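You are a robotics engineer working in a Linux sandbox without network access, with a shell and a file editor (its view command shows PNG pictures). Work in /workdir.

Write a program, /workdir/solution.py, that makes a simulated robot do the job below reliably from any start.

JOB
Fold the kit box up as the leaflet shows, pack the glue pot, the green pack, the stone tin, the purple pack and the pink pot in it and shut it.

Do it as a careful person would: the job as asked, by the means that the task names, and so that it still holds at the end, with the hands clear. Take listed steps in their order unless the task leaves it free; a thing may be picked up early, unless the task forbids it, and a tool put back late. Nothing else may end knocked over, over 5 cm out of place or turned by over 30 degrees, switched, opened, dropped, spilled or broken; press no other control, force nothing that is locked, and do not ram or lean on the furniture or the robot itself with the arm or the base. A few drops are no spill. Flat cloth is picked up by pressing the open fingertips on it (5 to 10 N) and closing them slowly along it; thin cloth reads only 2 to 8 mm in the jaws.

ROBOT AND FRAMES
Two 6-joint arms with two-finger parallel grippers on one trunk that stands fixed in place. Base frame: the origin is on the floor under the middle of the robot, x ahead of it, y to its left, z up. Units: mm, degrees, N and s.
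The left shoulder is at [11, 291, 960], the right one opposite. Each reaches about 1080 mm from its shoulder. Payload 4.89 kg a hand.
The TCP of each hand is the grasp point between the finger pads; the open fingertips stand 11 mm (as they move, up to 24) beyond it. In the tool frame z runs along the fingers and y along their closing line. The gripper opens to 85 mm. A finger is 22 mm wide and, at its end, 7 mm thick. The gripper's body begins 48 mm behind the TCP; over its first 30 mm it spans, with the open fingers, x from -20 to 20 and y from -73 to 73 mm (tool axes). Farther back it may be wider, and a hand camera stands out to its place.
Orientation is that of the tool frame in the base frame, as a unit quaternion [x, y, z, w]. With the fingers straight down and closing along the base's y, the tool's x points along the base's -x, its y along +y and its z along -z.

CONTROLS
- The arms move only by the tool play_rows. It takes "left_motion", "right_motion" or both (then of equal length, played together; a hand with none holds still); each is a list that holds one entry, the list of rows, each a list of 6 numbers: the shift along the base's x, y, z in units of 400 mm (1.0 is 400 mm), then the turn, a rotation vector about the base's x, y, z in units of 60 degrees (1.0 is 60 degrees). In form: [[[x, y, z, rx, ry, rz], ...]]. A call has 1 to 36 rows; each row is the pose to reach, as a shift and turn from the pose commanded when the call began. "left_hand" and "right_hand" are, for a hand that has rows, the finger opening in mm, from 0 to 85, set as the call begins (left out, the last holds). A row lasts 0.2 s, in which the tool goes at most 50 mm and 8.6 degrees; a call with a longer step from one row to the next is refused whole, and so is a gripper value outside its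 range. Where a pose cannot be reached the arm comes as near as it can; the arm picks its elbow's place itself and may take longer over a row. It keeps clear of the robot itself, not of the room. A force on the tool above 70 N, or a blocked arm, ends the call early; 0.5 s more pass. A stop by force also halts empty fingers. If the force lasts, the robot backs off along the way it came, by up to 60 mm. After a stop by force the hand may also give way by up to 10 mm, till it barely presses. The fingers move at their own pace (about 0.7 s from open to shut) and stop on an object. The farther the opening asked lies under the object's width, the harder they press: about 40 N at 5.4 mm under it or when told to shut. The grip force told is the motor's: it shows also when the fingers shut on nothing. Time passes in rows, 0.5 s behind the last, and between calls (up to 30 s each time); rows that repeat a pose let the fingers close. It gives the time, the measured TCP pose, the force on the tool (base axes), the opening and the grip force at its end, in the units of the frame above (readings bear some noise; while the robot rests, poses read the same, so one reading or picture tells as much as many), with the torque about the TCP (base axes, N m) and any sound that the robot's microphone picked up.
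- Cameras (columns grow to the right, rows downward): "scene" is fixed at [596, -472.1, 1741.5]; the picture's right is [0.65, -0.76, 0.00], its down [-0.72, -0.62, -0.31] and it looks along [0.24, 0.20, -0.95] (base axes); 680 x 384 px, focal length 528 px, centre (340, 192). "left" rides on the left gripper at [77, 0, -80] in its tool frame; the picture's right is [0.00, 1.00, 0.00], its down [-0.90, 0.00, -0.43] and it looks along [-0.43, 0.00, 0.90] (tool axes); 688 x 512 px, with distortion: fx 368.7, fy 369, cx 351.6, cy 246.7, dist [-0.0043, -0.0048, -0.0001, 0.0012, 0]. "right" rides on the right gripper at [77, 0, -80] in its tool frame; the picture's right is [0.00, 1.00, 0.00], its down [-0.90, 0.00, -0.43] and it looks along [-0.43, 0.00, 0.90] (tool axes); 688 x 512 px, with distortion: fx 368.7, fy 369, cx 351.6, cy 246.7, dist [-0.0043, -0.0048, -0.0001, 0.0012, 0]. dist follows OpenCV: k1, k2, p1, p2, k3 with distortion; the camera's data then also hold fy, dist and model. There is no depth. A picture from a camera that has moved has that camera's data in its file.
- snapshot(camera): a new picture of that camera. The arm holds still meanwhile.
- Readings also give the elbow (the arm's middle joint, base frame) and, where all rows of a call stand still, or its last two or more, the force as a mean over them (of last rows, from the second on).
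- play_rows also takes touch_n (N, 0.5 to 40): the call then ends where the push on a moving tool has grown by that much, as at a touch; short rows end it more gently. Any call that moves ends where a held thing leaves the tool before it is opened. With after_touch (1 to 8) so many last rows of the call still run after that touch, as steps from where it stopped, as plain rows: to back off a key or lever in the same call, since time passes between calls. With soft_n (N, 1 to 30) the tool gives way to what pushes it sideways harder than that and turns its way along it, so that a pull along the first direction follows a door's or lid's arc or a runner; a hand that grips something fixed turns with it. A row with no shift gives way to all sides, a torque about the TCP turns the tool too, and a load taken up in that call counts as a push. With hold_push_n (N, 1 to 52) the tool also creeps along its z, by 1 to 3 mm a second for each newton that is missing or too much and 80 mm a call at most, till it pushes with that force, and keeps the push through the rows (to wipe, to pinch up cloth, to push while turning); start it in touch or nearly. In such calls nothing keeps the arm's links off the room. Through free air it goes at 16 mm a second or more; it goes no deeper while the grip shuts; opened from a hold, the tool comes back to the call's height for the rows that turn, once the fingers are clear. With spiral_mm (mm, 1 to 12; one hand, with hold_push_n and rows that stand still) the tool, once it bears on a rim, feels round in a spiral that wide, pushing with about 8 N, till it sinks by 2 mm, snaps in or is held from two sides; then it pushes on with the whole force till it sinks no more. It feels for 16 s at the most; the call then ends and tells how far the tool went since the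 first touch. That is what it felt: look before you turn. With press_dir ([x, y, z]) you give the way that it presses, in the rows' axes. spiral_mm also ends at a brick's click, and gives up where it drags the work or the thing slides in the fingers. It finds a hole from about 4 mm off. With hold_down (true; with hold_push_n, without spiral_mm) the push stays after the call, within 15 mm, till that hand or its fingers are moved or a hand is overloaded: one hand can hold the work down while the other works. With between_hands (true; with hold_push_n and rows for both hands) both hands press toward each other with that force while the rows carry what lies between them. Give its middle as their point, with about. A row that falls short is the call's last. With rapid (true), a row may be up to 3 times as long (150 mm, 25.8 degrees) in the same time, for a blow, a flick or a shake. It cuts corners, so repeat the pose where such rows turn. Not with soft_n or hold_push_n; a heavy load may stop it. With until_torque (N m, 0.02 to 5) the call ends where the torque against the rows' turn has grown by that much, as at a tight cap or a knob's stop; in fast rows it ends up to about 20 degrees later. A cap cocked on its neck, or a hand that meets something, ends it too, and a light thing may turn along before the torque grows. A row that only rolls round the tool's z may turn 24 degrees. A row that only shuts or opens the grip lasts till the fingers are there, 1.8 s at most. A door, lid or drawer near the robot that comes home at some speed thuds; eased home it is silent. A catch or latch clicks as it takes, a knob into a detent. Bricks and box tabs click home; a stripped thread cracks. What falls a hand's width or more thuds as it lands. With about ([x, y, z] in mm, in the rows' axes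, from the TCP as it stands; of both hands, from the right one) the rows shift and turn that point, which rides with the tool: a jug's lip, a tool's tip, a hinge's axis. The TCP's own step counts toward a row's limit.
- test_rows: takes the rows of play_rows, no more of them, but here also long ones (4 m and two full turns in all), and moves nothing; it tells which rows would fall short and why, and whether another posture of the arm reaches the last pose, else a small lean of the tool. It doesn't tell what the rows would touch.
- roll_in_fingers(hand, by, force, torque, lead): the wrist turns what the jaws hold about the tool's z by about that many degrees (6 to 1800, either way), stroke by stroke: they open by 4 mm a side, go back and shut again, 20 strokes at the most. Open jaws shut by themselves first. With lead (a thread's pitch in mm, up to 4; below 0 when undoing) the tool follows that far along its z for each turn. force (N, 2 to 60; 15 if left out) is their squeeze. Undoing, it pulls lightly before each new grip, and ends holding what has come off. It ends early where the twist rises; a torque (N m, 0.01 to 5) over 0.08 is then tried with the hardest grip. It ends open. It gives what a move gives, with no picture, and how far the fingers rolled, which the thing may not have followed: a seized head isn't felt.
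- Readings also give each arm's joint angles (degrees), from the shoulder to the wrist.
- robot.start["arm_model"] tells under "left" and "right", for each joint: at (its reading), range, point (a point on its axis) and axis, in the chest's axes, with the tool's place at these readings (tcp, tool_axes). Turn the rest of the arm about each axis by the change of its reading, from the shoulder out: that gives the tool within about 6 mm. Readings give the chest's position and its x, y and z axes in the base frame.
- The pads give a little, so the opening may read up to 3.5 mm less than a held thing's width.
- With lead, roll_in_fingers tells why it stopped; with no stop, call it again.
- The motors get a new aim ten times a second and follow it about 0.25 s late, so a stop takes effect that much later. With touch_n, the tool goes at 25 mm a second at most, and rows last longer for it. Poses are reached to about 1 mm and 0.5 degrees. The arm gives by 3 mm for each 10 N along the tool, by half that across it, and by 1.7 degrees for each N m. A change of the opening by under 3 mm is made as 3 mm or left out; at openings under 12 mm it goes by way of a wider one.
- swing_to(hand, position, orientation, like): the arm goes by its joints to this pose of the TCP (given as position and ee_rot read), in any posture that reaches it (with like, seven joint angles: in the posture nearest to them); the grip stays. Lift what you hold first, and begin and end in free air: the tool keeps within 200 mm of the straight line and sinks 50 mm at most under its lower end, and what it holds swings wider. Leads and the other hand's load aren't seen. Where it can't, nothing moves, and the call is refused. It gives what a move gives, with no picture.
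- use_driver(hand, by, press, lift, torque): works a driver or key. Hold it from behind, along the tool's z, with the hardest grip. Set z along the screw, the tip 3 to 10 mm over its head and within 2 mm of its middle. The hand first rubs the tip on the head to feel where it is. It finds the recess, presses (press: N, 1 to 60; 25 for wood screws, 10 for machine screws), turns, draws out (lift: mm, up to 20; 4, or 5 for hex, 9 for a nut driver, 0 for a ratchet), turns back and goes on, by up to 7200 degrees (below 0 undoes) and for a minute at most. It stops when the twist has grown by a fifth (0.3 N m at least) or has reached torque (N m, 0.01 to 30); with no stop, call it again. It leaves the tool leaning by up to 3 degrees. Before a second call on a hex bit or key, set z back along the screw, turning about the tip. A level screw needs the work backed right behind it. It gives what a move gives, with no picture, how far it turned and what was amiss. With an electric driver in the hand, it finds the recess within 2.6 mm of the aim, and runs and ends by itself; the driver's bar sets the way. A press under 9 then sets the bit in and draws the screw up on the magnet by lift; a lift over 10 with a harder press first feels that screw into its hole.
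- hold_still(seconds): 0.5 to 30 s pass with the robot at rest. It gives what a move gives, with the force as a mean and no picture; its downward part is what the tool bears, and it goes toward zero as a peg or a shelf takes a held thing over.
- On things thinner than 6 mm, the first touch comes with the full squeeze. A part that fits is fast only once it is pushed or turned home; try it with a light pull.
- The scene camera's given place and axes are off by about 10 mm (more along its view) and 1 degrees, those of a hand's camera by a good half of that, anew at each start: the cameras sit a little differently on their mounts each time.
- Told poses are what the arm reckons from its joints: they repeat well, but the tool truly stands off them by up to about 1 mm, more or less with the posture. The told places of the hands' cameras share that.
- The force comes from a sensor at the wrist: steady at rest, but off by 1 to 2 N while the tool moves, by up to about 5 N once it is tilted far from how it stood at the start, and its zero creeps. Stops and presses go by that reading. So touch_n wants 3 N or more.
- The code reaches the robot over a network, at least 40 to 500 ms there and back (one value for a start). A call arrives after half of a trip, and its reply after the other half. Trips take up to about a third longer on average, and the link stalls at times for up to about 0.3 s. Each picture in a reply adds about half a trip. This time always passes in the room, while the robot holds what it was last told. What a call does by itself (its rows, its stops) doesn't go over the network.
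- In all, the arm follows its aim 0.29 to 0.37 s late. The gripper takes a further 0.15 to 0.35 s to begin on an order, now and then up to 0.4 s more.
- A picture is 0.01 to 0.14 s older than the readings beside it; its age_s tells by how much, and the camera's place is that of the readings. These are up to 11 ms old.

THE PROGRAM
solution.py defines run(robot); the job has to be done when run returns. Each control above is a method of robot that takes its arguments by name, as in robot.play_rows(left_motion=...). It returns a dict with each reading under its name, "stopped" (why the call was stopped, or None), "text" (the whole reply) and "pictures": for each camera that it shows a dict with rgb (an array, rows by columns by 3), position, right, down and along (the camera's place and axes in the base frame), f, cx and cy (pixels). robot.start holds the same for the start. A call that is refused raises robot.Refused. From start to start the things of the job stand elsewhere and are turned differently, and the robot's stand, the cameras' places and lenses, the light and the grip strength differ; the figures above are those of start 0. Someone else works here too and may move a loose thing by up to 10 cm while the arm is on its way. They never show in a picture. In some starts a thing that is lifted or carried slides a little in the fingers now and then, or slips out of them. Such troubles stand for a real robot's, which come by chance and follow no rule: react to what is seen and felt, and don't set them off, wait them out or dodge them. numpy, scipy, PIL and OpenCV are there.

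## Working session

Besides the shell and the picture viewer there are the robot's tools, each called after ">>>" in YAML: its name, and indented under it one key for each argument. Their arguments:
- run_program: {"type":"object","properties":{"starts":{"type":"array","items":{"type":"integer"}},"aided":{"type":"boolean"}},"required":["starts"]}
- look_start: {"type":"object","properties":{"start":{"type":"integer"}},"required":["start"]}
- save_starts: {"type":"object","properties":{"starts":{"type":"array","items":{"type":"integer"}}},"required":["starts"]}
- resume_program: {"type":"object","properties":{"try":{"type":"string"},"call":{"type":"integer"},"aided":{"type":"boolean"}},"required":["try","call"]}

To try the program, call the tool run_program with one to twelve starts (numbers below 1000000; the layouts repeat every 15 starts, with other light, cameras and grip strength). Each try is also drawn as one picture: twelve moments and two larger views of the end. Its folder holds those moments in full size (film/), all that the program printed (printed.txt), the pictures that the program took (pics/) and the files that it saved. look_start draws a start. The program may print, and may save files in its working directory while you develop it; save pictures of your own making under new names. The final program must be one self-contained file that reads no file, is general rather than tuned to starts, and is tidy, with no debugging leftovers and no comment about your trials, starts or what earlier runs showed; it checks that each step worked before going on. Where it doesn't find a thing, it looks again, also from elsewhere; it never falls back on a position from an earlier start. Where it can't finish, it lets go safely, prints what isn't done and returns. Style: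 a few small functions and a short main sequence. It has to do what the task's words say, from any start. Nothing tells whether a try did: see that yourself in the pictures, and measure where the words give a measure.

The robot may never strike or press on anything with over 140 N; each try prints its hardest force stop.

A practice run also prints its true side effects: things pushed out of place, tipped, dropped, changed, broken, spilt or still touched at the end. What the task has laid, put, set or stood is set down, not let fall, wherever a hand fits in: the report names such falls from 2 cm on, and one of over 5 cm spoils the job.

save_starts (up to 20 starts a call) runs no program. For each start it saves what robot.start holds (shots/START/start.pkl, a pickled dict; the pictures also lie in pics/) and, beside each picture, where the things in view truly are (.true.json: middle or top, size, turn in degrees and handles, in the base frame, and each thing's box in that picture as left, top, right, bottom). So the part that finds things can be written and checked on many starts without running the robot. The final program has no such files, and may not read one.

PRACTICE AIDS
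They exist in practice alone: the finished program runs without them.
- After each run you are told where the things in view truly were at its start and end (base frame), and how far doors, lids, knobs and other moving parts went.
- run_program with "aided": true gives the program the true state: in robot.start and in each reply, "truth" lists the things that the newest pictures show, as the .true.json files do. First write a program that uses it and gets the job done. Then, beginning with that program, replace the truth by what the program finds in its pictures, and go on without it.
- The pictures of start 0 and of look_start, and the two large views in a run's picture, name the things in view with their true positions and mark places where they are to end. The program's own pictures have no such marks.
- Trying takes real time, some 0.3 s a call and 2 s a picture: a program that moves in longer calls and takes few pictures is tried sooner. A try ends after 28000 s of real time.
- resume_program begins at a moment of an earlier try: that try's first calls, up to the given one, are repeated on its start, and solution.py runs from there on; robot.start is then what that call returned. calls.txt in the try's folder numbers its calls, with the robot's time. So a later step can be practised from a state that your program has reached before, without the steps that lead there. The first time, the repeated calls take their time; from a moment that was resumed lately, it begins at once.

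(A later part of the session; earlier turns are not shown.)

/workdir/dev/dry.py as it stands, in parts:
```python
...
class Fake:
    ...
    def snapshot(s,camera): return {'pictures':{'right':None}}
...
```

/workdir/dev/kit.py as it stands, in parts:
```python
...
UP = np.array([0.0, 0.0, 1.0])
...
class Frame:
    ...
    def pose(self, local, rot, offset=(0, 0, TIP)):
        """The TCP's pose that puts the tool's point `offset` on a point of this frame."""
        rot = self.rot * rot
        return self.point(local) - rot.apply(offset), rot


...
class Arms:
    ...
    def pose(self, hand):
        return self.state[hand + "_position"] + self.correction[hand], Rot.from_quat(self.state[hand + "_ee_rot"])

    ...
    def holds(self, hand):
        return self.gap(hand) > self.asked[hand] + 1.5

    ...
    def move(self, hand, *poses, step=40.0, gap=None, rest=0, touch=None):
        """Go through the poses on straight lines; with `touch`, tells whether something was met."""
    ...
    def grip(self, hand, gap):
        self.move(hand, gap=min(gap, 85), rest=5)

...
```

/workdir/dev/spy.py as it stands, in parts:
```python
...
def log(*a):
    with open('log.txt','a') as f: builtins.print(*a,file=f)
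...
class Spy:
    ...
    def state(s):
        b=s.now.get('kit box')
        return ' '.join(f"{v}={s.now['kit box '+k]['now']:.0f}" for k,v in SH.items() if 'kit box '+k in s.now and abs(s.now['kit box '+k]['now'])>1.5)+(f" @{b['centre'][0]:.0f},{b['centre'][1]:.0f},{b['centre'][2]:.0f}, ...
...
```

View /workdir/dev/m.png

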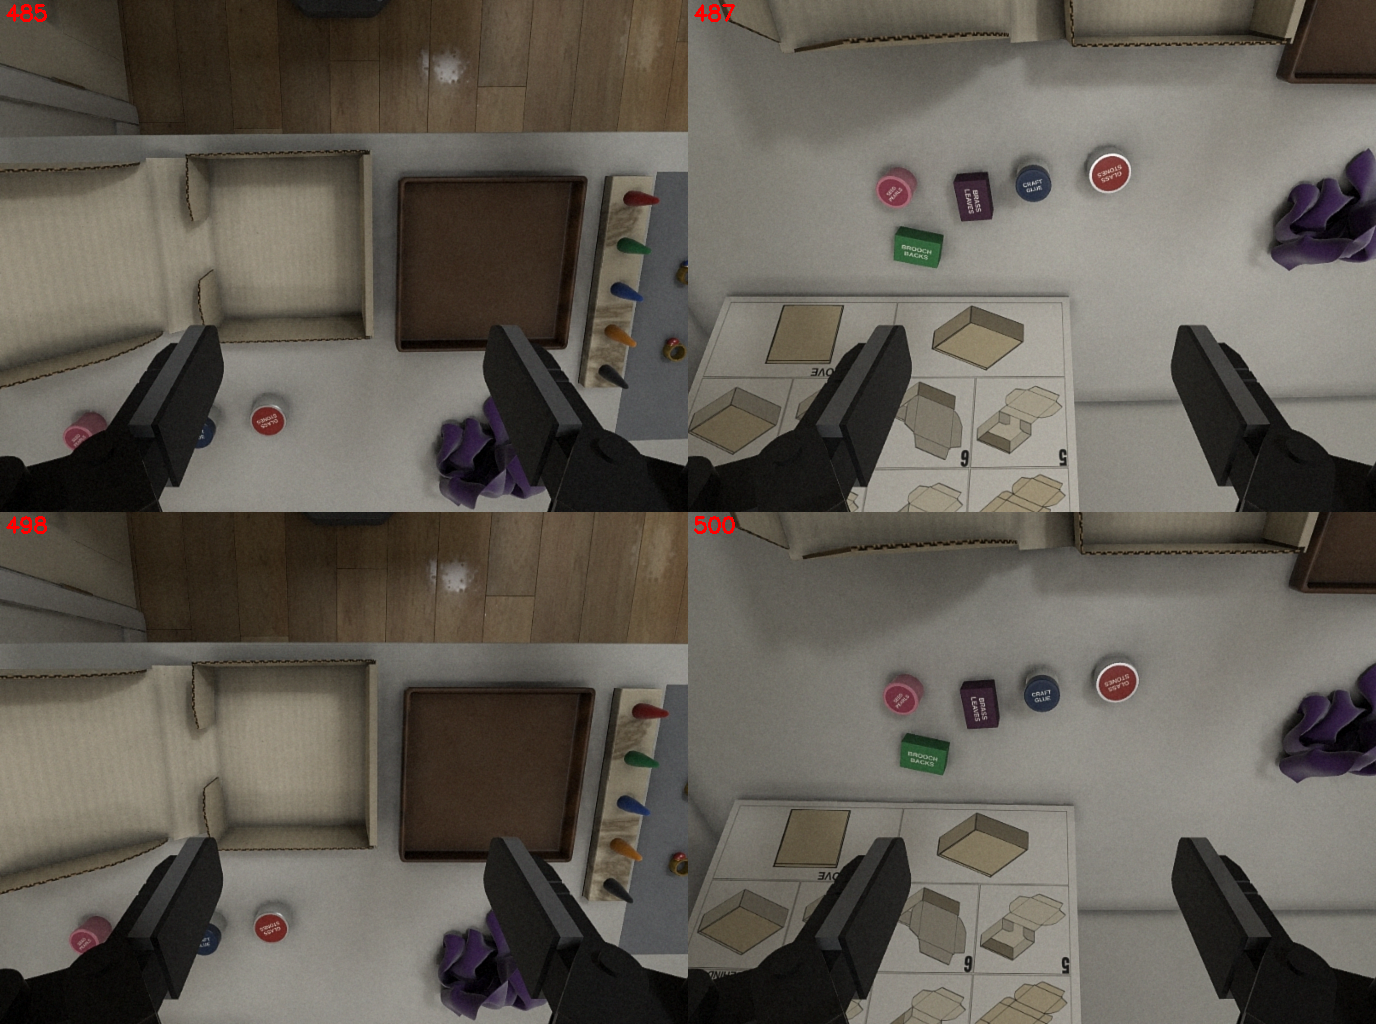

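```bash
cd /workdir; cat dev/spy.py; cat dev/dragtest.py | head -40; cat runs/045_start76/solution.py
```

```text
"""dev wrapper: logs calls, clearances and truth"""
import numpy as np, builtins, json, pickle
from kin import *
SH={'right side':'RS','left side':'LS','right front ear':'RF','left front ear':'LF','right back ear':'RB','left back ear':'LB','front wall':'FW','wall top':'WT','inner wall':'IW','back wall':'BW','lid':'LID','lid flap':'FL','right lid wing':'RW','left lid wing':'LW'}
def log(*a):
    with open('log.txt','a') as f: builtins.print(*a,file=f)
def f1(v): return '['+' '.join(f'{x:.1f}' for x in v)+']'
class Spy:
    def __init__(s,robot,check=True):
        s.r=robot; s.start=robot.start; s.Refused=robot.Refused; s.last=robot.start; s.truth={}; s.now={}; s.n=0; s.K=load(7); s.check=check; s.shown=''
        s.upd(robot.start)
    def upd(s,r):
        s.now={t['name']:t for t in r.get('truth') or []}; s.truth.update(s.now)
    def ang(s,k): return s.truth['kit box '+{v:k for k,v in SH.items()}[k]]['now']
    def state(s):
        b=s.now.get('kit box')
        return ' '.join(f"{v}={s.now['kit box '+k]['now']:.0f}" for k,v in SH.items() if 'kit box '+k in s.now and abs(s.now['kit box '+k]['now'])>1.5)+(f" @{b['centre'][0]:.0f},{b['centre'][1]:.0f},{b['centre'][2]:.0f},{b['yaw']%360-180:.0f},t{b['tilt']}" if b else '')
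    def clear(s,kw):
        l=s.last; out=[]; n=max(len(kw.get(h+'_motion',[[]])[0]) for h in ('left','right'))
        q={h:np.array(l[h+'_joint angles'])[IDX] for h in s.K}; m=[999,999,999]
        for i in sorted(set(list(range(2,n,3))+[n-1])):
            S={}
            for h in s.K:
                if h+'_motion' in kw:
                    row=np.array(kw[h+'_motion'][0][i]); p=np.array(l[h+'_position'])+row[:3]*400; R=Rot.from_rotvec(row[3:]*60,degrees=True)*Rot.from_quat(l[h+'_ee_rot'])
                    q[h],e=s.K[h].ik(p,R.as_matrix(),q[h],25)
                    if e>2: out.append(f'IK!{h}{e:.0f}')
                S[h]=arm_spheres(s.K[h],q[h],kw.get(h+'_hand',l[h+'_finger_gap']))
            a,b=np.vstack(S['left']),np.vstack(S['right'])
            m[0]=min(m[0],gapd(a,b)); m[1]=min(m[1],(b[:,1]-b[:,3]).min()+590)
        if m[0]<25: out.append(f'ARMS{m[0]:.0f}')
        if m[1]<25: out.append(f'WALL{m[1]:.0f}')
        return ' '.join(sorted(set(out)))
    def __getattr__(s,name):
        def call(**kw):
            c=s.clear(kw) if name=='play_rows' and s.check else ''
            r=getattr(s.r,name)(**kw); s.upd(r); s.n+=1
            if 'time' in r:
                s.last=r
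                odd=[f'{k}: {v}'[:140] for k,v in r.items() if not k.startswith('stopped') and not any(k.endswith(e) for e in ('position','ee_rot','force','torque','gap','angles','elbow','axes','text','time','truth','pictures',' of','pressing with'))]
                hs=[h for h in ('left','right') if h+'_motion' in kw] or ['left','right']
                st=s.state(); 
                log(f"{s.n} {r['time']:.0f}s",*[f"{h[0].upper()}{f1(r[h+'_position'])} F{f1(r[h+'_force'])} g{r[h+'_finger_gap']:.0f}/{r[h+'_finger_force']:.0f}" for h in hs],(r['stopped'] or '')[:60],*odd,c,'|',st if st!=s.shown else ''); s.shown=st
            return r
        return call
"""practice only: resume with things against the walls"""
import kit, numpy as np, pickle
from kit import *
from spy import log, f1
RUN='/workdir/runs/043_start76'
def job(r):
    j=Job(r); e=j.eye; e.tray,e.mount,e.table=pickle.load(open(RUN+'/cal.pkl','rb')); e.box=Frame(700,-47,e.table,1); j.packer.box_stands=True
    bs=Packer.box_spot
    def bs2(s,item,grip):
        v=bs(s,item,grip); log('SPOT',item.name,v[0],round(v[1])); return v
    Packer.box_spot=bs2
    dw=Packer.draw_from_wall
    def dw2(s,item): log('DRAG',item.name); dw(s,item)
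    Packer.draw_from_wall=dw2
    e.find_box(TUB)
    for it in ITEMS: e.seen.setdefault(it,Sighting(1,e.box.point((40,0,0)),0,next(postures(it)))); e.find_item(it)
    return j
def body(r):
    S={'drop':None}
    play=Arms.play
    def play2(s,paths,**o):
        p=paths.get('right')
        if S['drop'] and p and len(paths)==1 and s.holds('right') and 'touch_n' not in o:
            L=[S['box'].local(q[0]+q[1].apply([0,0,16])) for q in [s.aim['right']]+p]
            k=next((i for i in range(len(p)) if L[i+1][0]<S['drop']<=L[i][0] and L[i+1][1]>-90),None)
            if k is not None:
                a=([s.aim['right']]+p)[k]; t=(L[k][0]-S['drop'])/(L[k][0]-L[k+1][0]); S['drop']=None
                why=play(s,{'right':p[:k]+[(a[0]+(p[k][0]-a[0])*t,p[k][1])]},**o)
                if why: return why
                log('DROP now'); play(s,{'right':[s.aim['right']]*1+p[k:]},right_hand=float(s.gap('right')+6)); return ''
        return play(s,paths,**o)
    Arms.play=play2
    j=job(r); P=j.packer; e=j.eye
    def pack(it,c):
        log('CASE',it.name,c); S.update(drop=c,box=e.box)
        try: j.pack(it); log('RESULT ok')
        except Stuck as x: log('RESULT FAIL',x); j.let_go(); j.withdraw()
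        S['drop']=None
    def out(it,at=(200,-20,0)):
        try:
import sys; sys.path.insert(0,'/workdir/dev')
import devrun, dragtest
def run(robot): devrun.run(robot, dragtest.body)
```

```bash
cd /workdir; cat > dev/probe.py <<'E'
"""practice only: repeats the grip and lift from a resumed moment and logs all readings"""
import kit, numpy as np, cv2
from kit import *
from spy import log, f1
def show(r,a,tag):
    log(tag, a.state['text'][:900])
    p=r.snapshot(camera='right')['pictures']['right']; cv2.imwrite(f'probe_{tag}.png',p['rgb'][...,::-1])
    p=r.snapshot(camera='scene')['pictures']['scene']; cv2.imwrite(f'probes_{tag}.png',p['rgb'][...,::-1])
    log({k:(t['centre'],t.get('tilt')) for k,t in r.now.items() if 'kit box ' not in k})
def body(r):
    a=Arms(r); log('START',a.state['text'][:900]); log(a.pose('right')[1].as_matrix().round(2))
    log({k:(t['centre'],t.get('tilt')) for k,t in r.now.items() if 'kit box ' not in k})
    try:
        for gap in np.arange(30,12,-4):
            a.grip('right',gap); log('GRIP',gap,a.state['text'][:900])
            if a.holds('right'): break
        place,rot=a.aim['right']
        a.move('right',(place+30*UP,rot),(place+30*UP+rot.apply([0,0,-22]),rot),step=10)
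    except Stuck as x: log('STUCK',x)
    show(r,a,'after')
E
cat > solution.py <<'E'
import sys; sys.path.insert(0,'/workdir/dev')
import devrun, probe
def run(robot): devrun.run(robot, probe.body)
E
```

```text
(no output)
```

>>> resume_program:
  try: "046_start85"
  call: 433
  aided: true

```text
start 85: the program ran to its end; ended at 1213 s after 5 calls; force stops 0; side effects: none; picture: runs/047_start85/film.png
truly, at the start (base frame, mm): kit box middle [777.0, -263.0, 741.0], turned -158.0 degrees; glue pot middle [941.0, -4.0, 756.0], turned 103.0 degrees; kit box inside top [777.0, -264.0, 742.0], turned -158.0 degrees; green pack middle [992.0, -283.0, 750.0], turned 76.0 degrees; stone tin middle [821.0, -39.0, 750.0], turned -67.0 degrees; purple pack middle [975.0, -107.0, 751.0], turned 5.0 degrees; pink pot middle [1002.0, -207.0, 753.0], turned 132.0 degrees; kit box right side middle [672.0, -305.0, 741.0], turned to -0.0 degrees (shut 90.0, open 0.0); kit box right back ear middle [713.0, -403.0, 741.0], turned to 0.0 degrees (shut 90.0, open 0.0); brown tray middle [730.0, 153.0, 751.0], turned -90.0 degrees; kit box right front ear middle [633.0, -206.0, 741.0], turned to -0.0 degrees (shut 90.0, open 0.0); kit box right lid wing middle [762.0, -499.0, 741.0], turned to 0.0 degrees (shut 90.0, open 0.0); kit box back wall middle [817.0, -362.0, 741.0], turned to -0.0 degrees (shut 90.0, open 0.0); kit box inner wall middle [715.0, -110.0, 741.0], turned to -0.0 degrees (shut 90.0, open 0.0); kit box front wall middle [737.0, -163.0, 741.0], turned to -0.0 degrees (shut 90.0, open 0.0); kit box lid middle [855.0, -457.0, 741.0], turned to 0.0 degrees (shut 90.0, open 0.0)
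truly, at the end (base frame, mm): kit box middle [703.0, -50.0, 741.0], turned -179.0 degrees; glue pot middle [911.0, -154.0, 756.0], turned 101.0 degrees; kit box inside top [703.0, -51.0, 742.0], turned -179.0 degrees; green pack middle [992.0, -283.0, 750.0], turned 76.0 degrees; stone tin middle [903.0, -81.0, 750.0], turned -67.0 degrees; purple pack middle [930.0, -216.0, 751.0], turned 4.0 degrees; pink pot middle [918.0, -291.0, 753.0], turned 132.0 degrees; kit box left lid wing middle [785.0, -225.0, 835.0], turned to 97.3 degrees (shut 90.0, open 0.0); kit box left back ear middle [762.0, -129.0, 768.0], turned to 84.9 degrees (shut 90.0, open 0.0); kit box left side middle [790.0, -48.0, 768.0], turned to 88.9 degrees (shut 90.0, open 0.0); kit box back wall middle [704.0, -152.0, 757.0], turned to 36.0 degrees (shut 90.0, open 0.0); kit box lid middle [705.0, -235.0, 817.0], turned to -0.2 degrees (shut 90.0, open 0.0); kit box left front ear middle [759.0, 29.0, 768.0], turned to 89.6 degrees (shut 90.0, open 0.0); kit box lid flap middle [706.0, -293.0, 883.0], turned to 63.5 degrees (shut 90.0, open 0.0); kit box right back ear middle [646.0, -131.0, 768.0], turned to 85.2 degrees (shut 90.0, open 0.0); kit box wall top middle [702.0, 28.0, 794.0], turned to 84.3 degrees (shut 90.0, open 0.0)
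truly, parts that move: kit box right side turns from 90 (shut) to 0 (open) degrees: -0 at the start, -0.1 to 155.4 on the way, 89.1 at the end; kit box right back ear turns from 90 (shut) to 0 (open) degrees: 0 at the start, -57.5 to 144.2 on the way, 85.2 at the end; kit box right front ear turns from 90 (shut) to 0 (open) degrees: -0 at the start, -57.5 to 141.8 on the way, 89.6 at the end; kit box right lid wing turns from 90 (shut) to 0 (open) degrees: 0 at the start, 0 to 163 on the way, 97 at the end; kit box back wall turns from 90 (shut) to 0 (open) degrees: -0 at the start, -1.2 to 36 on the way, 36 at the end; kit box inner wall turns from 90 (shut) to 0 (open) degrees: -0 at the start, -0 to 141.6 on the way, 94.9 at the end; kit box front wall turns from 90 (shut) to 0 (open) degrees: -0 at the start, -0 to 90.5 on the way, 89.5 at the end; kit box lid turns from 90 (shut) to 0 (open) degrees: 0 at the start, -1.3 to 11.8 on the way, -0.2 at the end
```

```bash
cd /workdir; cat runs/047_start85/log.txt; ls runs/047_start85 runs/047_start85/pics
```

```text
START time: 1204.8
left_position: [559.8, 289.7, 961.5]
left_ee_rot: [0.003, 1.0, 0.002, -0.002]
left_force: [1.1, 1.0, 0.0]
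left_ft_torque: [-0.17, 0.19, 0.01]
left_finger_gap: 0.0
left_finger_force: 29.1
left_joint angles: [-0.3, 6.8, 0.0, 110.2, 116.9, 90.2, -0.6]
left_elbow: [110.8, 413.0, 1382.1]
right_position: [909.2, -155.4, 779.7]
right_ee_rot: [0.002, 1.0, 0.008, -0.001]
right_force: [1.9, 0.2, 0.6]
right_ft_torque: [0.01, 0.27, -0.02]
right_finger_gap: 52.0
right_finger_force: 0.1
right_joint angles: [8.4, 69.1, 0.0, 34.2, 103.3, 89.1, 8.6]
right_elbow: [452.2, -354.9, 1112.0]
right joints allow a turn about the tool's z of: [160.0, -180.0]
chest position: [-0.1, -0.1, 959.8]
chest axes: [[1.0, 0.0, 0.0], [0.0, 1.0, 0.0], [0.0, 0.0, 1.0]]
[[-1.    0.   -0.  ]
 [ 0.    1.    0.02]
 [ 0.    0.02 -1.  ]]
{'kit box': ([703.0, -50.0, 741.0], 0), 'glue pot': ([910.0, -155.0, 756.0], 0), 'green pack': ([992.0, -283.0, 750.0], 0), 'stone tin': ([903.0, -81.0, 750.0], 0), 'purple pack': ([930.0, -216.0, 751.0], 0), 'pink pot': ([918.0, -291.0, 753.0], 0)}
1 1208s R[909.2 -155.4 779.8] F[1.6 0.8 2.7] g34/18   | LS=89 LF=90 RB=85 LB=85 IW=95 BW=36 FL=64 LW=97 @703,-50,741,1,t0
GRIP 30 time: 1207.6
left_position: [559.7, 289.7, 961.6]
left_ee_rot: [0.003, 1.0, 0.002, -0.002]
left_force: [1.1, 1.1, -0.1]
left_mean force: [1.13, 0.89, -0.1]
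left_ft_torque: [-0.18, 0.21, 0.02]
left_finger_gap: 0.0
left_finger_force: 28.8
left_joint angles: [-0.3, 6.8, 0.0, 110.2, 116.9, 90.2, -0.6]
left_elbow: [110.8, 413.0, 1382.1]
right_position: [909.2, -155.4, 779.8]
right_ee_rot: [0.002, 1.0, 0.008, -0.001]
right_force: [1.6, 0.8, 2.7]
right_mean force: [1.42, 0.45, 1.98]
right_ft_torque: [-0.02, 0.18, -0.03]
right_finger_gap: 33.7
right_finger_force: 17.6
right_joint angles: [8.4, 69.1, 0.0, 34.1, 103.2, 89.1, 8.6]
right_elbow: [451.9, -355.1, 1111.0]
right joints allow a turn about the tool's z of: [160.0, -180.0]
chest position: [-0.2, -0.1, 959.8]
chest axes: [[1.0, 0.0, 0.0001], [0.0, 1.0, 0.0], [-0.0001, 0.0, 1.0]]
2 1210s R[909.3 -155.4 813.6] F[1.6 0.0 0.5] g29/0 stopped in row 5 (right hand): the held thing left the tool;  | LS=89 LF=90 RB=85 LB=85 WT=84 BW=36 FL=64 LW=97 @703,-50,741,1,t0
3 1211s R[909.0 -155.6 831.7] F[1.8 0.1 0.4] g29/0   | 
after time: 1211.3
left_position: [559.8, 289.7, 961.5]
left_ee_rot: [0.003, 1.0, 0.002, -0.002]
left_force: [1.2, 1.0, 0.0]
left_ft_torque: [-0.18, 0.21, 0.01]
left_finger_gap: 0.0
left_finger_force: 28.8
left_joint angles: [-0.3, 6.8, 0.0, 110.2, 116.9, 90.2, -0.6]
left_elbow: [110.8, 413.0, 1382.1]
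right_position: [909.0, -155.6, 831.7]
right_ee_rot: [0.002, 1.0, 0.008, -0.001]
right_force: [1.8, 0.1, 0.4]
right_ft_torque: [0.0, 0.24, -0.04]
right_finger_gap: 28.9
right_finger_force: 0.0
right_joint angles: [8.4, 66.7, 0.0, 31.3, 98.0, 89.1, 8.6]
right_elbow: [444.9, -356.0, 1127.9]
right joints allow a turn about the tool's z of: [160.0, -180.0]
chest position: [-0.1, -0.1, 959.8]
chest axes: [[1.0, 0.0, 0.0], [0.0, 1.0, 0.0], [0.0, 0.0, 1.0]]
{'kit box': ([703.0, -50.0, 741.0], 0), 'glue pot': ([911.0, -154.0, 756.0], 0), 'green pack': ([992.0, -283.0, 750.0], 0), 'stone tin': ([903.0, -81.0, 750.0], 0), 'purple pack': ([930.0, -216.0, 751.0], 0), 'pink pot': ([918.0, -291.0, 753.0], 0)}
END 1211.3
runs/047_start85:
calls.txt
film
film.png
log.txt
pics
printed.txt
probe_after.png
probes_after.png
solution.py

runs/047_start85/pics:
494_right.json
494_right.png
495_scene.json
495_scene.png
```

```bash
cd /workdir; cp dev/kit.py solution.py; cmp solution.py runs/046_start80/solution.py && echo same
```

```text
same
```

>>> run_program:
  starts: [92,93,94,95,96,97,98,99,100,101,102,107]

```text
start 92: the program ran to its end; ended at 1168 s after 468 calls; force stops 0; side effects: none; picture: runs/048_start92/film.png
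truly, at the start (base frame, mm): kit box middle [739.0, -256.0, 741.0], turned -168.0 degrees; glue pot middle [997.0, -195.0, 756.0], turned -175.0 degrees; kit box inside top [740.0, -257.0, 742.0], turned -168.0 degrees; green pack middle [911.0, -133.0, 750.0], turned -86.0 degrees; stone tin middle [928.0, -232.0, 750.0], turned 154.0 degrees; purple pack middle [977.0, -355.0, 751.0], turned 47.0 degrees; pink pot middle [965.0, -437.0, 753.0], turned -93.0 degrees; brown tray middle [730.0, 103.0, 751.0], turned -90.0 degrees; kit box inner wall middle [705.0, -95.0, 741.0], turned to -0.0 degrees (shut 90.0, open 0.0); kit box wall top middle [711.0, -123.0, 741.0], turned to -0.0 degrees (shut 90.0, open 0.0); ring stand middle [757.0, 247.0, 763.0], turned 0.0 degrees; kit box front wall middle [717.0, -151.0, 741.0], turned to -0.0 degrees (shut 90.0, open 0.0); kit box right front ear middle [607.0, -174.0, 741.0], turned to -0.0 degrees (shut 90.0, open 0.0); kit box right back ear middle [651.0, -383.0, 741.0], turned to 0.0 degrees (shut 90.0, open 0.0); kit box right side middle [629.0, -279.0, 741.0], turned to 0.0 degrees (shut 90.0, open 0.0); kit box left front ear middle [827.0, -128.0, 741.0], turned to -0.0 degrees (shut 90.0, open 0.0)
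truly, at the end (base frame, mm): kit box middle [702.0, -95.0, 741.0], turned -179.0 degrees; kit box inside top [702.0, -97.0, 742.0], turned -179.0 degrees; stone tin middle [697.0, -148.0, 752.0], turned 64.0 degrees; purple pack middle [751.0, -96.0, 753.0], turned 90.0 degrees; kit box lid middle [702.0, -101.0, 791.0], turned to 93.2 degrees (shut 90.0, open 0.0); kit box right lid wing middle [621.0, -99.0, 771.0], turned to 95.2 degrees (shut 90.0, open 0.0); kit box right back ear middle [645.0, -174.0, 768.0], turned to 89.5 degrees (shut 90.0, open 0.0); kit box right side middle [615.0, -96.0, 768.0], turned to 89.5 degrees (shut 90.0, open 0.0); kit box back wall middle [702.0, -177.0, 768.0], turned to 88.6 degrees (shut 90.0, open 0.0); kit box wall top middle [701.0, -17.0, 794.0], turned to 83.5 degrees (shut 90.0, open 0.0); kit box right front ear middle [644.0, -18.0, 768.0], turned to 89.6 degrees (shut 90.0, open 0.0); kit box left back ear middle [760.0, -173.0, 768.0], turned to 89.5 degrees (shut 90.0, open 0.0); kit box lid flap middle [701.0, -24.0, 767.0], turned to 86.8 degrees (shut 90.0, open 0.0); kit box inner wall middle [701.0, -21.0, 769.0], turned to 95.7 degrees (shut 90.0, open 0.0); kit box front wall middle [701.0, -15.0, 768.0], turned to 89.5 degrees (shut 90.0, open 0.0); kit box left side middle [788.0, -95.0, 768.0], turned to 89.5 degrees (shut 90.0, open 0.0)
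truly, parts that move: kit box inner wall turns from 90 (shut) to 0 (open) degrees: -0 at the start, -0 to 139.3 on the way, 95.7 at the end; kit box wall top turns from 90 (shut) to 0 (open) degrees: -0 at the start, -0.2 to 84.9 on the way, 83.5 at the end; kit box front wall turns from 90 (shut) to 0 (open) degrees: -0 at the start, -0.1 to 90.5 on the way, 89.5 at the end; kit box right front ear turns from 90 (shut) to 0 (open) degrees: -0 at the start, -51.2 to 140.5 on the way, 89.6 at the end; kit box right back ear turns from 90 (shut) to 0 (open) degrees: 0 at the start, -51.1 to 141.9 on the way, 89.5 at the end; kit box right side turns from 90 (shut) to 0 (open) degrees: 0 at the start, 0 to 153.7 on the way, 89.5 at the end; kit box left front ear turns from 90 (shut) to 0 (open) degrees: -0 at the start, -48.9 to 138.9 on the way, 89.6 at the end; kit box right lid wing turns from 90 (shut) to 0 (open) degrees: 0 at the start, 0 to 161.1 on the way, 95.2 at the end
Done: move the glue pot to a better place
Done: raise the far side
Done: raise the near side
Done: fold the back ears in
Done: fold the front ears in
Done: crease the inner wall
Done: raise the front wall
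Done: lock the front wall
Done: fold the lid's flap
Done: fold the far wing
Done: fold the near wing
Done: raise the back wall
Done: pack the glue pot
Done: pack the green pack
Done: pack the stone tin
Done: pack the purple pack
Done: pack the pink pot
Done: shut the lid

start 93: the program ran to its end; ended at 1161 s after 480 calls; force stops 0; side effects: none; picture: runs/048_start93/film.png
truly, at the start (base frame, mm): kit box middle [736.0, -182.0, 741.0], turned 153.0 degrees; glue pot middle [965.0, -32.0, 756.0], turned 46.0 degrees; kit box inside top [735.0, -184.0, 742.0], turned 153.0 degrees; green pack middle [975.0, -115.0, 750.0], turned 52.0 degrees; stone tin middle [906.0, -282.0, 750.0], turned -88.0 degrees; purple pack middle [970.0, -288.0, 751.0], turned 150.0 degrees; pink pot middle [944.0, -360.0, 753.0], turned 118.0 degrees; kit box left lid wing middle [731.0, -419.0, 741.0], turned to 0.0 degrees (shut 90.0, open 0.0); kit box lid middle [641.0, -369.0, 741.0], turned to -0.0 degrees (shut 90.0, open 0.0); kit box lid flap middle [597.0, -457.0, 741.0], turned to 0.0 degrees (shut 90.0, open 0.0); kit box left back ear middle [788.0, -328.0, 741.0], turned to 0.0 degrees (shut 90.0, open 0.0); kit box back wall middle [688.0, -278.0, 741.0], turned to -0.0 degrees (shut 90.0, open 0.0); kit box right lid wing middle [548.0, -326.0, 741.0], turned to 0.0 degrees (shut 90.0, open 0.0); kit box right front ear middle [684.0, -36.0, 741.0], turned to -0.0 degrees (shut 90.0, open 0.0); kit box right side middle [636.0, -131.0, 741.0], turned to -0.0 degrees (shut 90.0, open 0.0); kit box right back ear middle [588.0, -226.0, 741.0], turned to 0.0 degrees (shut 90.0, open 0.0)
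truly, at the end (base frame, mm): kit box middle [703.0, -47.0, 741.0], turned -179.0 degrees; glue pot middle [649.0, -48.0, 759.0], turned 46.0 degrees; kit box inside top [703.0, -49.0, 742.0], turned -179.0 degrees; green pack middle [701.0, -49.0, 752.0], turned 1.0 degrees; kit box lid middle [703.0, -51.0, 792.0], turned to 91.4 degrees (shut 90.0, open 0.0); kit box right lid wing middle [624.0, -49.0, 772.0], turned to 96.6 degrees (shut 90.0, open 0.0); kit box right back ear middle [646.0, -126.0, 768.0], turned to 89.6 degrees (shut 90.0, open 0.0); kit box right side middle [617.0, -48.0, 768.0], turned to 89.3 degrees (shut 90.0, open 0.0); kit box back wall middle [704.0, -128.0, 768.0], turned to 90.0 degrees (shut 90.0, open 0.0); kit box wall top middle [703.0, 31.0, 794.0], turned to 84.7 degrees (shut 90.0, open 0.0); kit box right front ear middle [645.0, 30.0, 768.0], turned to 89.6 degrees (shut 90.0, open 0.0); kit box left back ear middle [762.0, -124.0, 768.0], turned to 89.6 degrees (shut 90.0, open 0.0); kit box lid flap middle [703.0, 25.0, 768.0], turned to 88.9 degrees (shut 90.0, open 0.0); kit box inner wall middle [703.0, 27.0, 768.0], turned to 94.5 degrees (shut 90.0, open 0.0); kit box front wall middle [703.0, 34.0, 768.0], turned to 89.5 degrees (shut 90.0, open 0.0); kit box left lid wing middle [784.0, -48.0, 772.0], turned to 96.0 degrees (shut 90.0, open 0.0)
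truly, parts that move: kit box left lid wing turns from 90 (shut) to 0 (open) degrees: 0 at the start, 0 to 162 on the way, 96 at the end; kit box lid turns from 90 (shut) to 0 (open) degrees: -0 at the start, -1.3 to 91.4 on the way, 91.4 at the end; kit box lid flap turns from 90 (shut) to 0 (open) degrees: 0 at the start, 0 to 113.5 on the way, 88.9 at the end; kit box left back ear turns from 90 (shut) to 0 (open) degrees: 0 at the start, -41.7 to 142.2 on the way, 89.6 at the end; kit box back wall turns from 90 (shut) to 0 (open) degrees: -0 at the start, -1 to 90.5 on the way, 90 at the end; kit box right lid wing turns from 90 (shut) to 0 (open) degrees: 0 at the start, 0 to 163 on the way, 96.6 at the end; kit box right front ear turns from 90 (shut) to 0 (open) degrees: -0 at the start, -49.7 to 142.5 on the way, 89.6 at the end; kit box right side turns from 90 (shut) to 0 (open) degrees: -0 at the start, -0.1 to 153.3 on the way, 89.3 at the end
Done: move the glue pot to a better place
Done: move the green pack to a better place
Done: raise the far side
Done: raise the near side
Done: fold the back ears in
Done: fold the front ears in
Done: crease the inner wall
Done: raise the front wall
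Done: lock the front wall
Done: fold the lid's flap
Done: fold the far wing
Done: fold the near wing
Done: raise the back wall
Done: pack the glue pot
Done: pack the green pack
Done: pack the stone tin
Done: pack the purple pack
Done: pack the pink pot
Done: shut the lid

start 94: the program ran to its end; ended at 1231 s after 508 calls; force stops 0; side effects: none; picture: runs/048_start94/film.png
truly, at the start (base frame, mm): kit box middle [796.0, -148.0, 741.0], turned -179.0 degrees; glue pot middle [978.0, -110.0, 756.0], turned -5.0 degrees; kit box inside top [796.0, -150.0, 742.0], turned -179.0 degrees; green pack middle [992.0, -183.0, 750.0], turned -29.0 degrees; stone tin middle [996.0, -259.0, 750.0], turned -61.0 degrees; purple pack middle [1024.0, -17.0, 751.0], turned -59.0 degrees; pink pot middle [962.0, -466.0, 753.0], turned -77.0 degrees; kit box right lid wing middle [696.0, -363.0, 741.0], turned to 0.0 degrees (shut 90.0, open 0.0); kit box right back ear middle [685.0, -256.0, 741.0], turned to 0.0 degrees (shut 90.0, open 0.0); brown tray middle [730.0, 153.0, 751.0], turned -90.0 degrees; kit box right front ear middle [682.0, -43.0, 741.0], turned to -0.0 degrees (shut 90.0, open 0.0); kit box inner wall middle [793.0, 17.0, 741.0], turned to -0.0 degrees (shut 90.0, open 0.0); kit box lid middle [799.0, -358.0, 741.0], turned to 0.0 degrees (shut 90.0, open 0.0); kit box lid flap middle [800.0, -456.0, 741.0], turned to 0.0 degrees (shut 90.0, open 0.0); kit box wall top middle [793.0, -12.0, 741.0], turned to -0.0 degrees (shut 90.0, open 0.0); kit box right side middle [683.0, -150.0, 741.0], turned to -0.0 degrees (shut 90.0, open 0.0)
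truly, at the end (base frame, mm): kit box middle [701.0, -47.0, 741.0], turned -179.0 degrees; glue pot middle [646.0, -47.0, 759.0], turned -4.0 degrees; kit box inside top [701.0, -48.0, 742.0], turned -179.0 degrees; purple pack middle [750.0, -45.0, 753.0], turned -89.0 degrees; pink pot middle [697.0, 0.0, 756.0], turned 12.0 degrees; kit box lid middle [701.0, -51.0, 792.0], turned to 92.1 degrees (shut 90.0, open 0.0); kit box right lid wing middle [621.0, -50.0, 771.0], turned to 95.9 degrees (shut 90.0, open 0.0); kit box right back ear middle [644.0, -125.0, 768.0], turned to 89.6 degrees (shut 90.0, open 0.0); kit box right side middle [615.0, -48.0, 768.0], turned to 89.4 degrees (shut 90.0, open 0.0); kit box back wall middle [702.0, -127.0, 768.0], turned to 89.4 degrees (shut 90.0, open 0.0); kit box wall top middle [700.0, 31.0, 794.0], turned to 84.4 degrees (shut 90.0, open 0.0); kit box right front ear middle [643.0, 30.0, 768.0], turned to 89.6 degrees (shut 90.0, open 0.0); kit box left back ear middle [760.0, -124.0, 768.0], turned to 89.6 degrees (shut 90.0, open 0.0); kit box lid flap middle [700.0, 25.0, 768.0], turned to 88.0 degrees (shut 90.0, open 0.0); kit box inner wall middle [700.0, 28.0, 768.0], turned to 94.8 degrees (shut 90.0, open 0.0); kit box front wall middle [700.0, 34.0, 768.0], turned to 89.5 degrees (shut 90.0, open 0.0)
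truly, parts that move: kit box right lid wing turns from 90 (shut) to 0 (open) degrees: 0 at the start, 0 to 161.7 on the way, 95.9 at the end; kit box right back ear turns from 90 (shut) to 0 (open) degrees: 0 at the start, -52.6 to 143.1 on the way, 89.6 at the end; kit box right front ear turns from 90 (shut) to 0 (open) degrees: -0 at the start, -52.6 to 138.6 on the way, 89.6 at the end; kit box inner wall turns from 90 (shut) to 0 (open) degrees: -0 at the start, -0 to 139.7 on the way, 94.8 at the end; kit box lid turns from 90 (shut) to 0 (open) degrees: 0 at the start, -1.4 to 92.1 on the way, 92.1 at the end; kit box lid flap turns from 90 (shut) to 0 (open) degrees: 0 at the start, 0 to 108.9 on the way, 88 at the end; kit box wall top turns from 90 (shut) to 0 (open) degrees: -0 at the start, -0.5 to 85.9 on the way, 84.4 at the end; kit box right side turns from 90 (shut) to 0 (open) degrees: -0 at the start, -0.1 to 154.1 on the way, 89.4 at the end
Done: move the glue pot to a better place
Done: move the green pack to a better place
Done: move the purple pack to a better place
Done: move the pink pot to a better place
Done: raise the far side
Done: raise the near side
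Done: fold the back ears in
Done: fold the front ears in
Done: crease the inner wall
Done: raise the front wall
Done: lock the front wall
Done: fold the lid's flap
Done: fold the far wing
Done: fold the near wing
Done: raise the back wall
Done: pack the glue pot
Done: pack the green pack
Done: pack the stone tin
Done: pack the purple pack
Done: pack the pink pot
Done: shut the lid

start 95: the program ran to its end; ended at 1333 s after 521 calls; force stops 0; side effects: none; picture: runs/048_start95/film.png
truly, at the start (base frame, mm): kit box middle [772.0, -244.0, 741.0], turned 175.0 degrees; glue pot middle [980.0, -159.0, 756.0], turned -105.0 degrees; kit box inside top [772.0, -245.0, 742.0], turned 175.0 degrees; green pack middle [974.0, -265.0, 750.0], turned -84.0 degrees; stone tin middle [1004.0, -399.0, 750.0], turned -106.0 degrees; purple pack middle [838.0, 7.0, 751.0], turned -62.0 degrees; pink pot middle [947.0, -470.0, 753.0], turned 86.0 degrees; brown tray middle [730.0, 153.0, 751.0], turned -90.0 degrees; kit box right lid wing middle [650.0, -446.0, 741.0], turned to 0.0 degrees (shut 90.0, open 0.0); kit box right front ear middle [671.0, -127.0, 741.0], turned to -0.0 degrees (shut 90.0, open 0.0); kit box right back ear middle [651.0, -339.0, 741.0], turned to 0.0 degrees (shut 90.0, open 0.0); kit box inner wall middle [788.0, -80.0, 741.0], turned to -0.0 degrees (shut 90.0, open 0.0); kit box right side middle [660.0, -233.0, 741.0], turned to -0.0 degrees (shut 90.0, open 0.0); kit box wall top middle [785.0, -108.0, 741.0], turned to -0.0 degrees (shut 90.0, open 0.0); ring stand middle [757.0, 296.0, 763.0], turned 0.0 degrees; kit box lid middle [753.0, -452.0, 741.0], turned to 0.0 degrees (shut 90.0, open 0.0)
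truly, at the end (base frame, mm): kit box middle [701.0, -47.0, 741.0], turned -179.0 degrees; glue pot middle [645.0, -48.0, 759.0], turned -105.0 degrees; kit box inside top [702.0, -48.0, 742.0], turned -179.0 degrees; stone tin middle [697.0, -100.0, 752.0], turned 165.0 degrees; purple pack middle [751.0, -46.0, 753.0], turned -90.0 degrees; pink pot middle [696.0, -2.0, 756.0], turned 176.0 degrees; kit box lid middle [702.0, -52.0, 791.0], turned to 92.8 degrees (shut 90.0, open 0.0); kit box right lid wing middle [621.0, -50.0, 771.0], turned to 95.8 degrees (shut 90.0, open 0.0); kit box right back ear middle [645.0, -125.0, 768.0], turned to 89.5 degrees (shut 90.0, open 0.0); kit box right side middle [615.0, -48.0, 768.0], turned to 89.4 degrees (shut 90.0, open 0.0); kit box back wall middle [703.0, -128.0, 768.0], turned to 89.0 degrees (shut 90.0, open 0.0); kit box wall top middle [700.0, 31.0, 794.0], turned to 81.6 degrees (shut 90.0, open 0.0); kit box right front ear middle [643.0, 31.0, 768.0], turned to 89.6 degrees (shut 90.0, open 0.0); kit box left back ear middle [760.0, -124.0, 768.0], turned to 89.5 degrees (shut 90.0, open 0.0); kit box inner wall middle [700.0, 28.0, 769.0], turned to 97.5 degrees (shut 90.0, open 0.0); kit box lid flap middle [701.0, 25.0, 767.0], turned to 87.2 degrees (shut 90.0, open 0.0)
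truly, parts that move: kit box right lid wing turns from 90 (shut) to 0 (open) degrees: 0 at the start, 0 to 161.5 on the way, 95.8 at the end; kit box right front ear turns from 90 (shut) to 0 (open) degrees: -0 at the start, -53.1 to 140.6 on the way, 89.6 at the end; kit box right back ear turns from 90 (shut) to 0 (open) degrees: 0 at the start, -53 to 143 on the way, 89.5 at the end; kit box inner wall turns from 90 (shut) to 0 (open) degrees: -0 at the start, -0 to 141.8 on the way, 97.5 at the end; kit box right side turns from 90 (shut) to 0 (open) degrees: -0 at the start, -0.1 to 154.2 on the way, 89.4 at the end; kit box wall top turns from 90 (shut) to 0 (open) degrees: -0 at the start, -0 to 83 on the way, 81.6 at the end; kit box lid turns from 90 (shut) to 0 (open) degrees: 0 at the start, -1.2 to 92.8 on the way, 92.8 at the end; kit box back wall turns from 90 (shut) to 0 (open) degrees: -0 at the start, -1.2 to 90.5 on the way, 89 at the end
Done: move the purple pack to a better place
Done: move the pink pot to a better place
Done: raise the far side
Done: raise the near side
Done: fold the back ears in
Done: fold the front ears in
Done: crease the inner wall
Done: raise the front wall
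Done: lock the front wall
Done: fold the lid's flap
Done: fold the far wing
Done: fold the near wing
Done: raise the back wall
Trouble in the step 'pack the glue pot': it is not in the fingers
Done: pack the glue pot
Done: pack the green pack
Done: pack the stone tin
Done: pack the purple pack
Done: pack the pink pot
Done: shut the lid

start 96: the program ran to its end; ended at 1309 s after 469 calls; force stops 0; side effects: none; picture: runs/048_start96/film.png
truly, at the start (base frame, mm): kit box middle [752.0, -202.0, 741.0], turned 164.0 degrees; glue pot middle [951.0, -87.0, 756.0], turned 11.0 degrees; kit box inside top [752.0, -203.0, 742.0], turned 164.0 degrees; green pack middle [952.0, -223.0, 750.0], turned -36.0 degrees; stone tin middle [917.0, -326.0, 750.0], turned -101.0 degrees; purple pack middle [1004.0, -362.0, 751.0], turned 66.0 degrees; pink pot middle [976.0, -464.0, 753.0], turned -27.0 degrees; kit box right lid wing middle [595.0, -379.0, 741.0], turned to 0.0 degrees (shut 90.0, open 0.0); kit box right back ear middle [615.0, -273.0, 741.0], turned to 0.0 degrees (shut 90.0, open 0.0); kit box right front ear middle [673.0, -68.0, 741.0], turned to -0.0 degrees (shut 90.0, open 0.0); brown tray middle [730.0, 153.0, 751.0], turned -90.0 degrees; kit box lid flap middle [668.0, -498.0, 741.0], turned to 0.0 degrees (shut 90.0, open 0.0); kit box lid middle [695.0, -403.0, 741.0], turned to 0.0 degrees (shut 90.0, open 0.0); kit box right side middle [644.0, -171.0, 741.0], turned to -0.0 degrees (shut 90.0, open 0.0); kit box inner wall middle [797.0, -43.0, 741.0], turned to -0.0 degrees (shut 90.0, open 0.0); kit box wall top middle [789.0, -71.0, 741.0], turned to -0.0 degrees (shut 90.0, open 0.0)
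truly, at the end (base frame, mm): kit box middle [702.0, -47.0, 741.0], turned -179.0 degrees; glue pot middle [646.0, -48.0, 759.0], turned 12.0 degrees; kit box inside top [702.0, -49.0, 742.0], turned -179.0 degrees; stone tin middle [698.0, -98.0, 752.0], turned 170.0 degrees; pink pot middle [697.0, -2.0, 756.0], turned 66.0 degrees; kit box lid middle [702.0, -53.0, 791.0], turned to 93.2 degrees (shut 90.0, open 0.0); kit box right lid wing middle [622.0, -51.0, 771.0], turned to 96.1 degrees (shut 90.0, open 0.0); kit box right back ear middle [645.0, -126.0, 768.0], turned to 89.5 degrees (shut 90.0, open 0.0); kit box right side middle [615.0, -48.0, 768.0], turned to 89.5 degrees (shut 90.0, open 0.0); kit box back wall middle [703.0, -128.0, 768.0], turned to 88.7 degrees (shut 90.0, open 0.0); kit box wall top middle [701.0, 31.0, 794.0], turned to 83.4 degrees (shut 90.0, open 0.0); kit box right front ear middle [644.0, 30.0, 768.0], turned to 89.6 degrees (shut 90.0, open 0.0); kit box left back ear middle [760.0, -125.0, 768.0], turned to 89.5 degrees (shut 90.0, open 0.0); kit box inner wall middle [701.0, 28.0, 769.0], turned to 95.8 degrees (shut 90.0, open 0.0); kit box lid flap middle [701.0, 24.0, 767.0], turned to 86.8 degrees (shut 90.0, open 0.0); kit box front wall middle [701.0, 34.0, 768.0], turned to 89.5 degrees (shut 90.0, open 0.0)
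truly, parts that move: kit box right lid wing turns from 90 (shut) to 0 (open) degrees: 0 at the start, 0 to 162.1 on the way, 96.1 at the end; kit box right back ear turns from 90 (shut) to 0 (open) degrees: 0 at the start, -50 to 142.5 on the way, 89.5 at the end; kit box right front ear turns from 90 (shut) to 0 (open) degrees: -0 at the start, -50.1 to 141.5 on the way, 89.6 at the end; kit box lid flap turns from 90 (shut) to 0 (open) degrees: 0 at the start, 0 to 113.1 on the way, 86.8 at the end; kit box lid turns from 90 (shut) to 0 (open) degrees: 0 at the start, -1.2 to 93.2 on the way, 93.2 at the end; kit box right side turns from 90 (shut) to 0 (open) degrees: -0 at the start, -0 to 153.4 on the way, 89.5 at the end; kit box inner wall turns from 90 (shut) to 0 (open) degrees: -0 at the start, -0 to 141.8 on the way, 95.8 at the end; kit box wall top turns from 90 (shut) to 0 (open) degrees: -0 at the start, -0 to 84.9 on the way, 83.4 at the end
Done: move the pink pot to a better place
Done: raise the far side
Done: raise the near side
Done: fold the back ears in
Done: fold the front ears in
Done: crease the inner wall
Done: raise the front wall
Done: lock the front wall
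Done: fold the lid's flap
Done: fold the far wing
Done: fold the near wing
Done: raise the back wall
Done: pack the glue pot
Done: pack the green pack
Done: pack the stone tin
Done: pack the purple pack
Done: pack the pink pot
Done: shut the lid

start 97: the program ran to its end; ended at 1397 s after 506 calls; force stops 0; side effects: none; picture: runs/048_start97/film.png
truly, at the start (base frame, mm): kit box middle [762.0, -203.0, 741.0], turned 178.0 degrees; glue pot middle [957.0, -94.0, 756.0], turned -161.0 degrees; kit box inside top [762.0, -204.0, 742.0], turned 178.0 degrees; green pack middle [986.0, -201.0, 750.0], turned -113.0 degrees; stone tin middle [951.0, -314.0, 750.0], turned 17.0 degrees; purple pack middle [934.0, -426.0, 751.0], turned 91.0 degrees; pink pot middle [998.0, -401.0, 753.0], turned -7.0 degrees; brown tray middle [730.0, 153.0, 751.0], turned -90.0 degrees; kit box right lid wing middle [652.0, -412.0, 741.0], turned to 0.0 degrees (shut 90.0, open 0.0); kit box right front ear middle [653.0, -92.0, 741.0], turned to -0.0 degrees (shut 90.0, open 0.0); kit box inner wall middle [767.0, -38.0, 741.0], turned to -0.0 degrees (shut 90.0, open 0.0); kit box right back ear middle [646.0, -306.0, 741.0], turned to 0.0 degrees (shut 90.0, open 0.0); kit box wall top middle [766.0, -67.0, 741.0], turned to -0.0 degrees (shut 90.0, open 0.0); kit box front wall middle [765.0, -96.0, 741.0], turned to -0.0 degrees (shut 90.0, open 0.0); ring stand middle [757.0, 296.0, 763.0], turned 0.0 degrees; kit box right side middle [649.0, -199.0, 741.0], turned to -0.0 degrees (shut 90.0, open 0.0)
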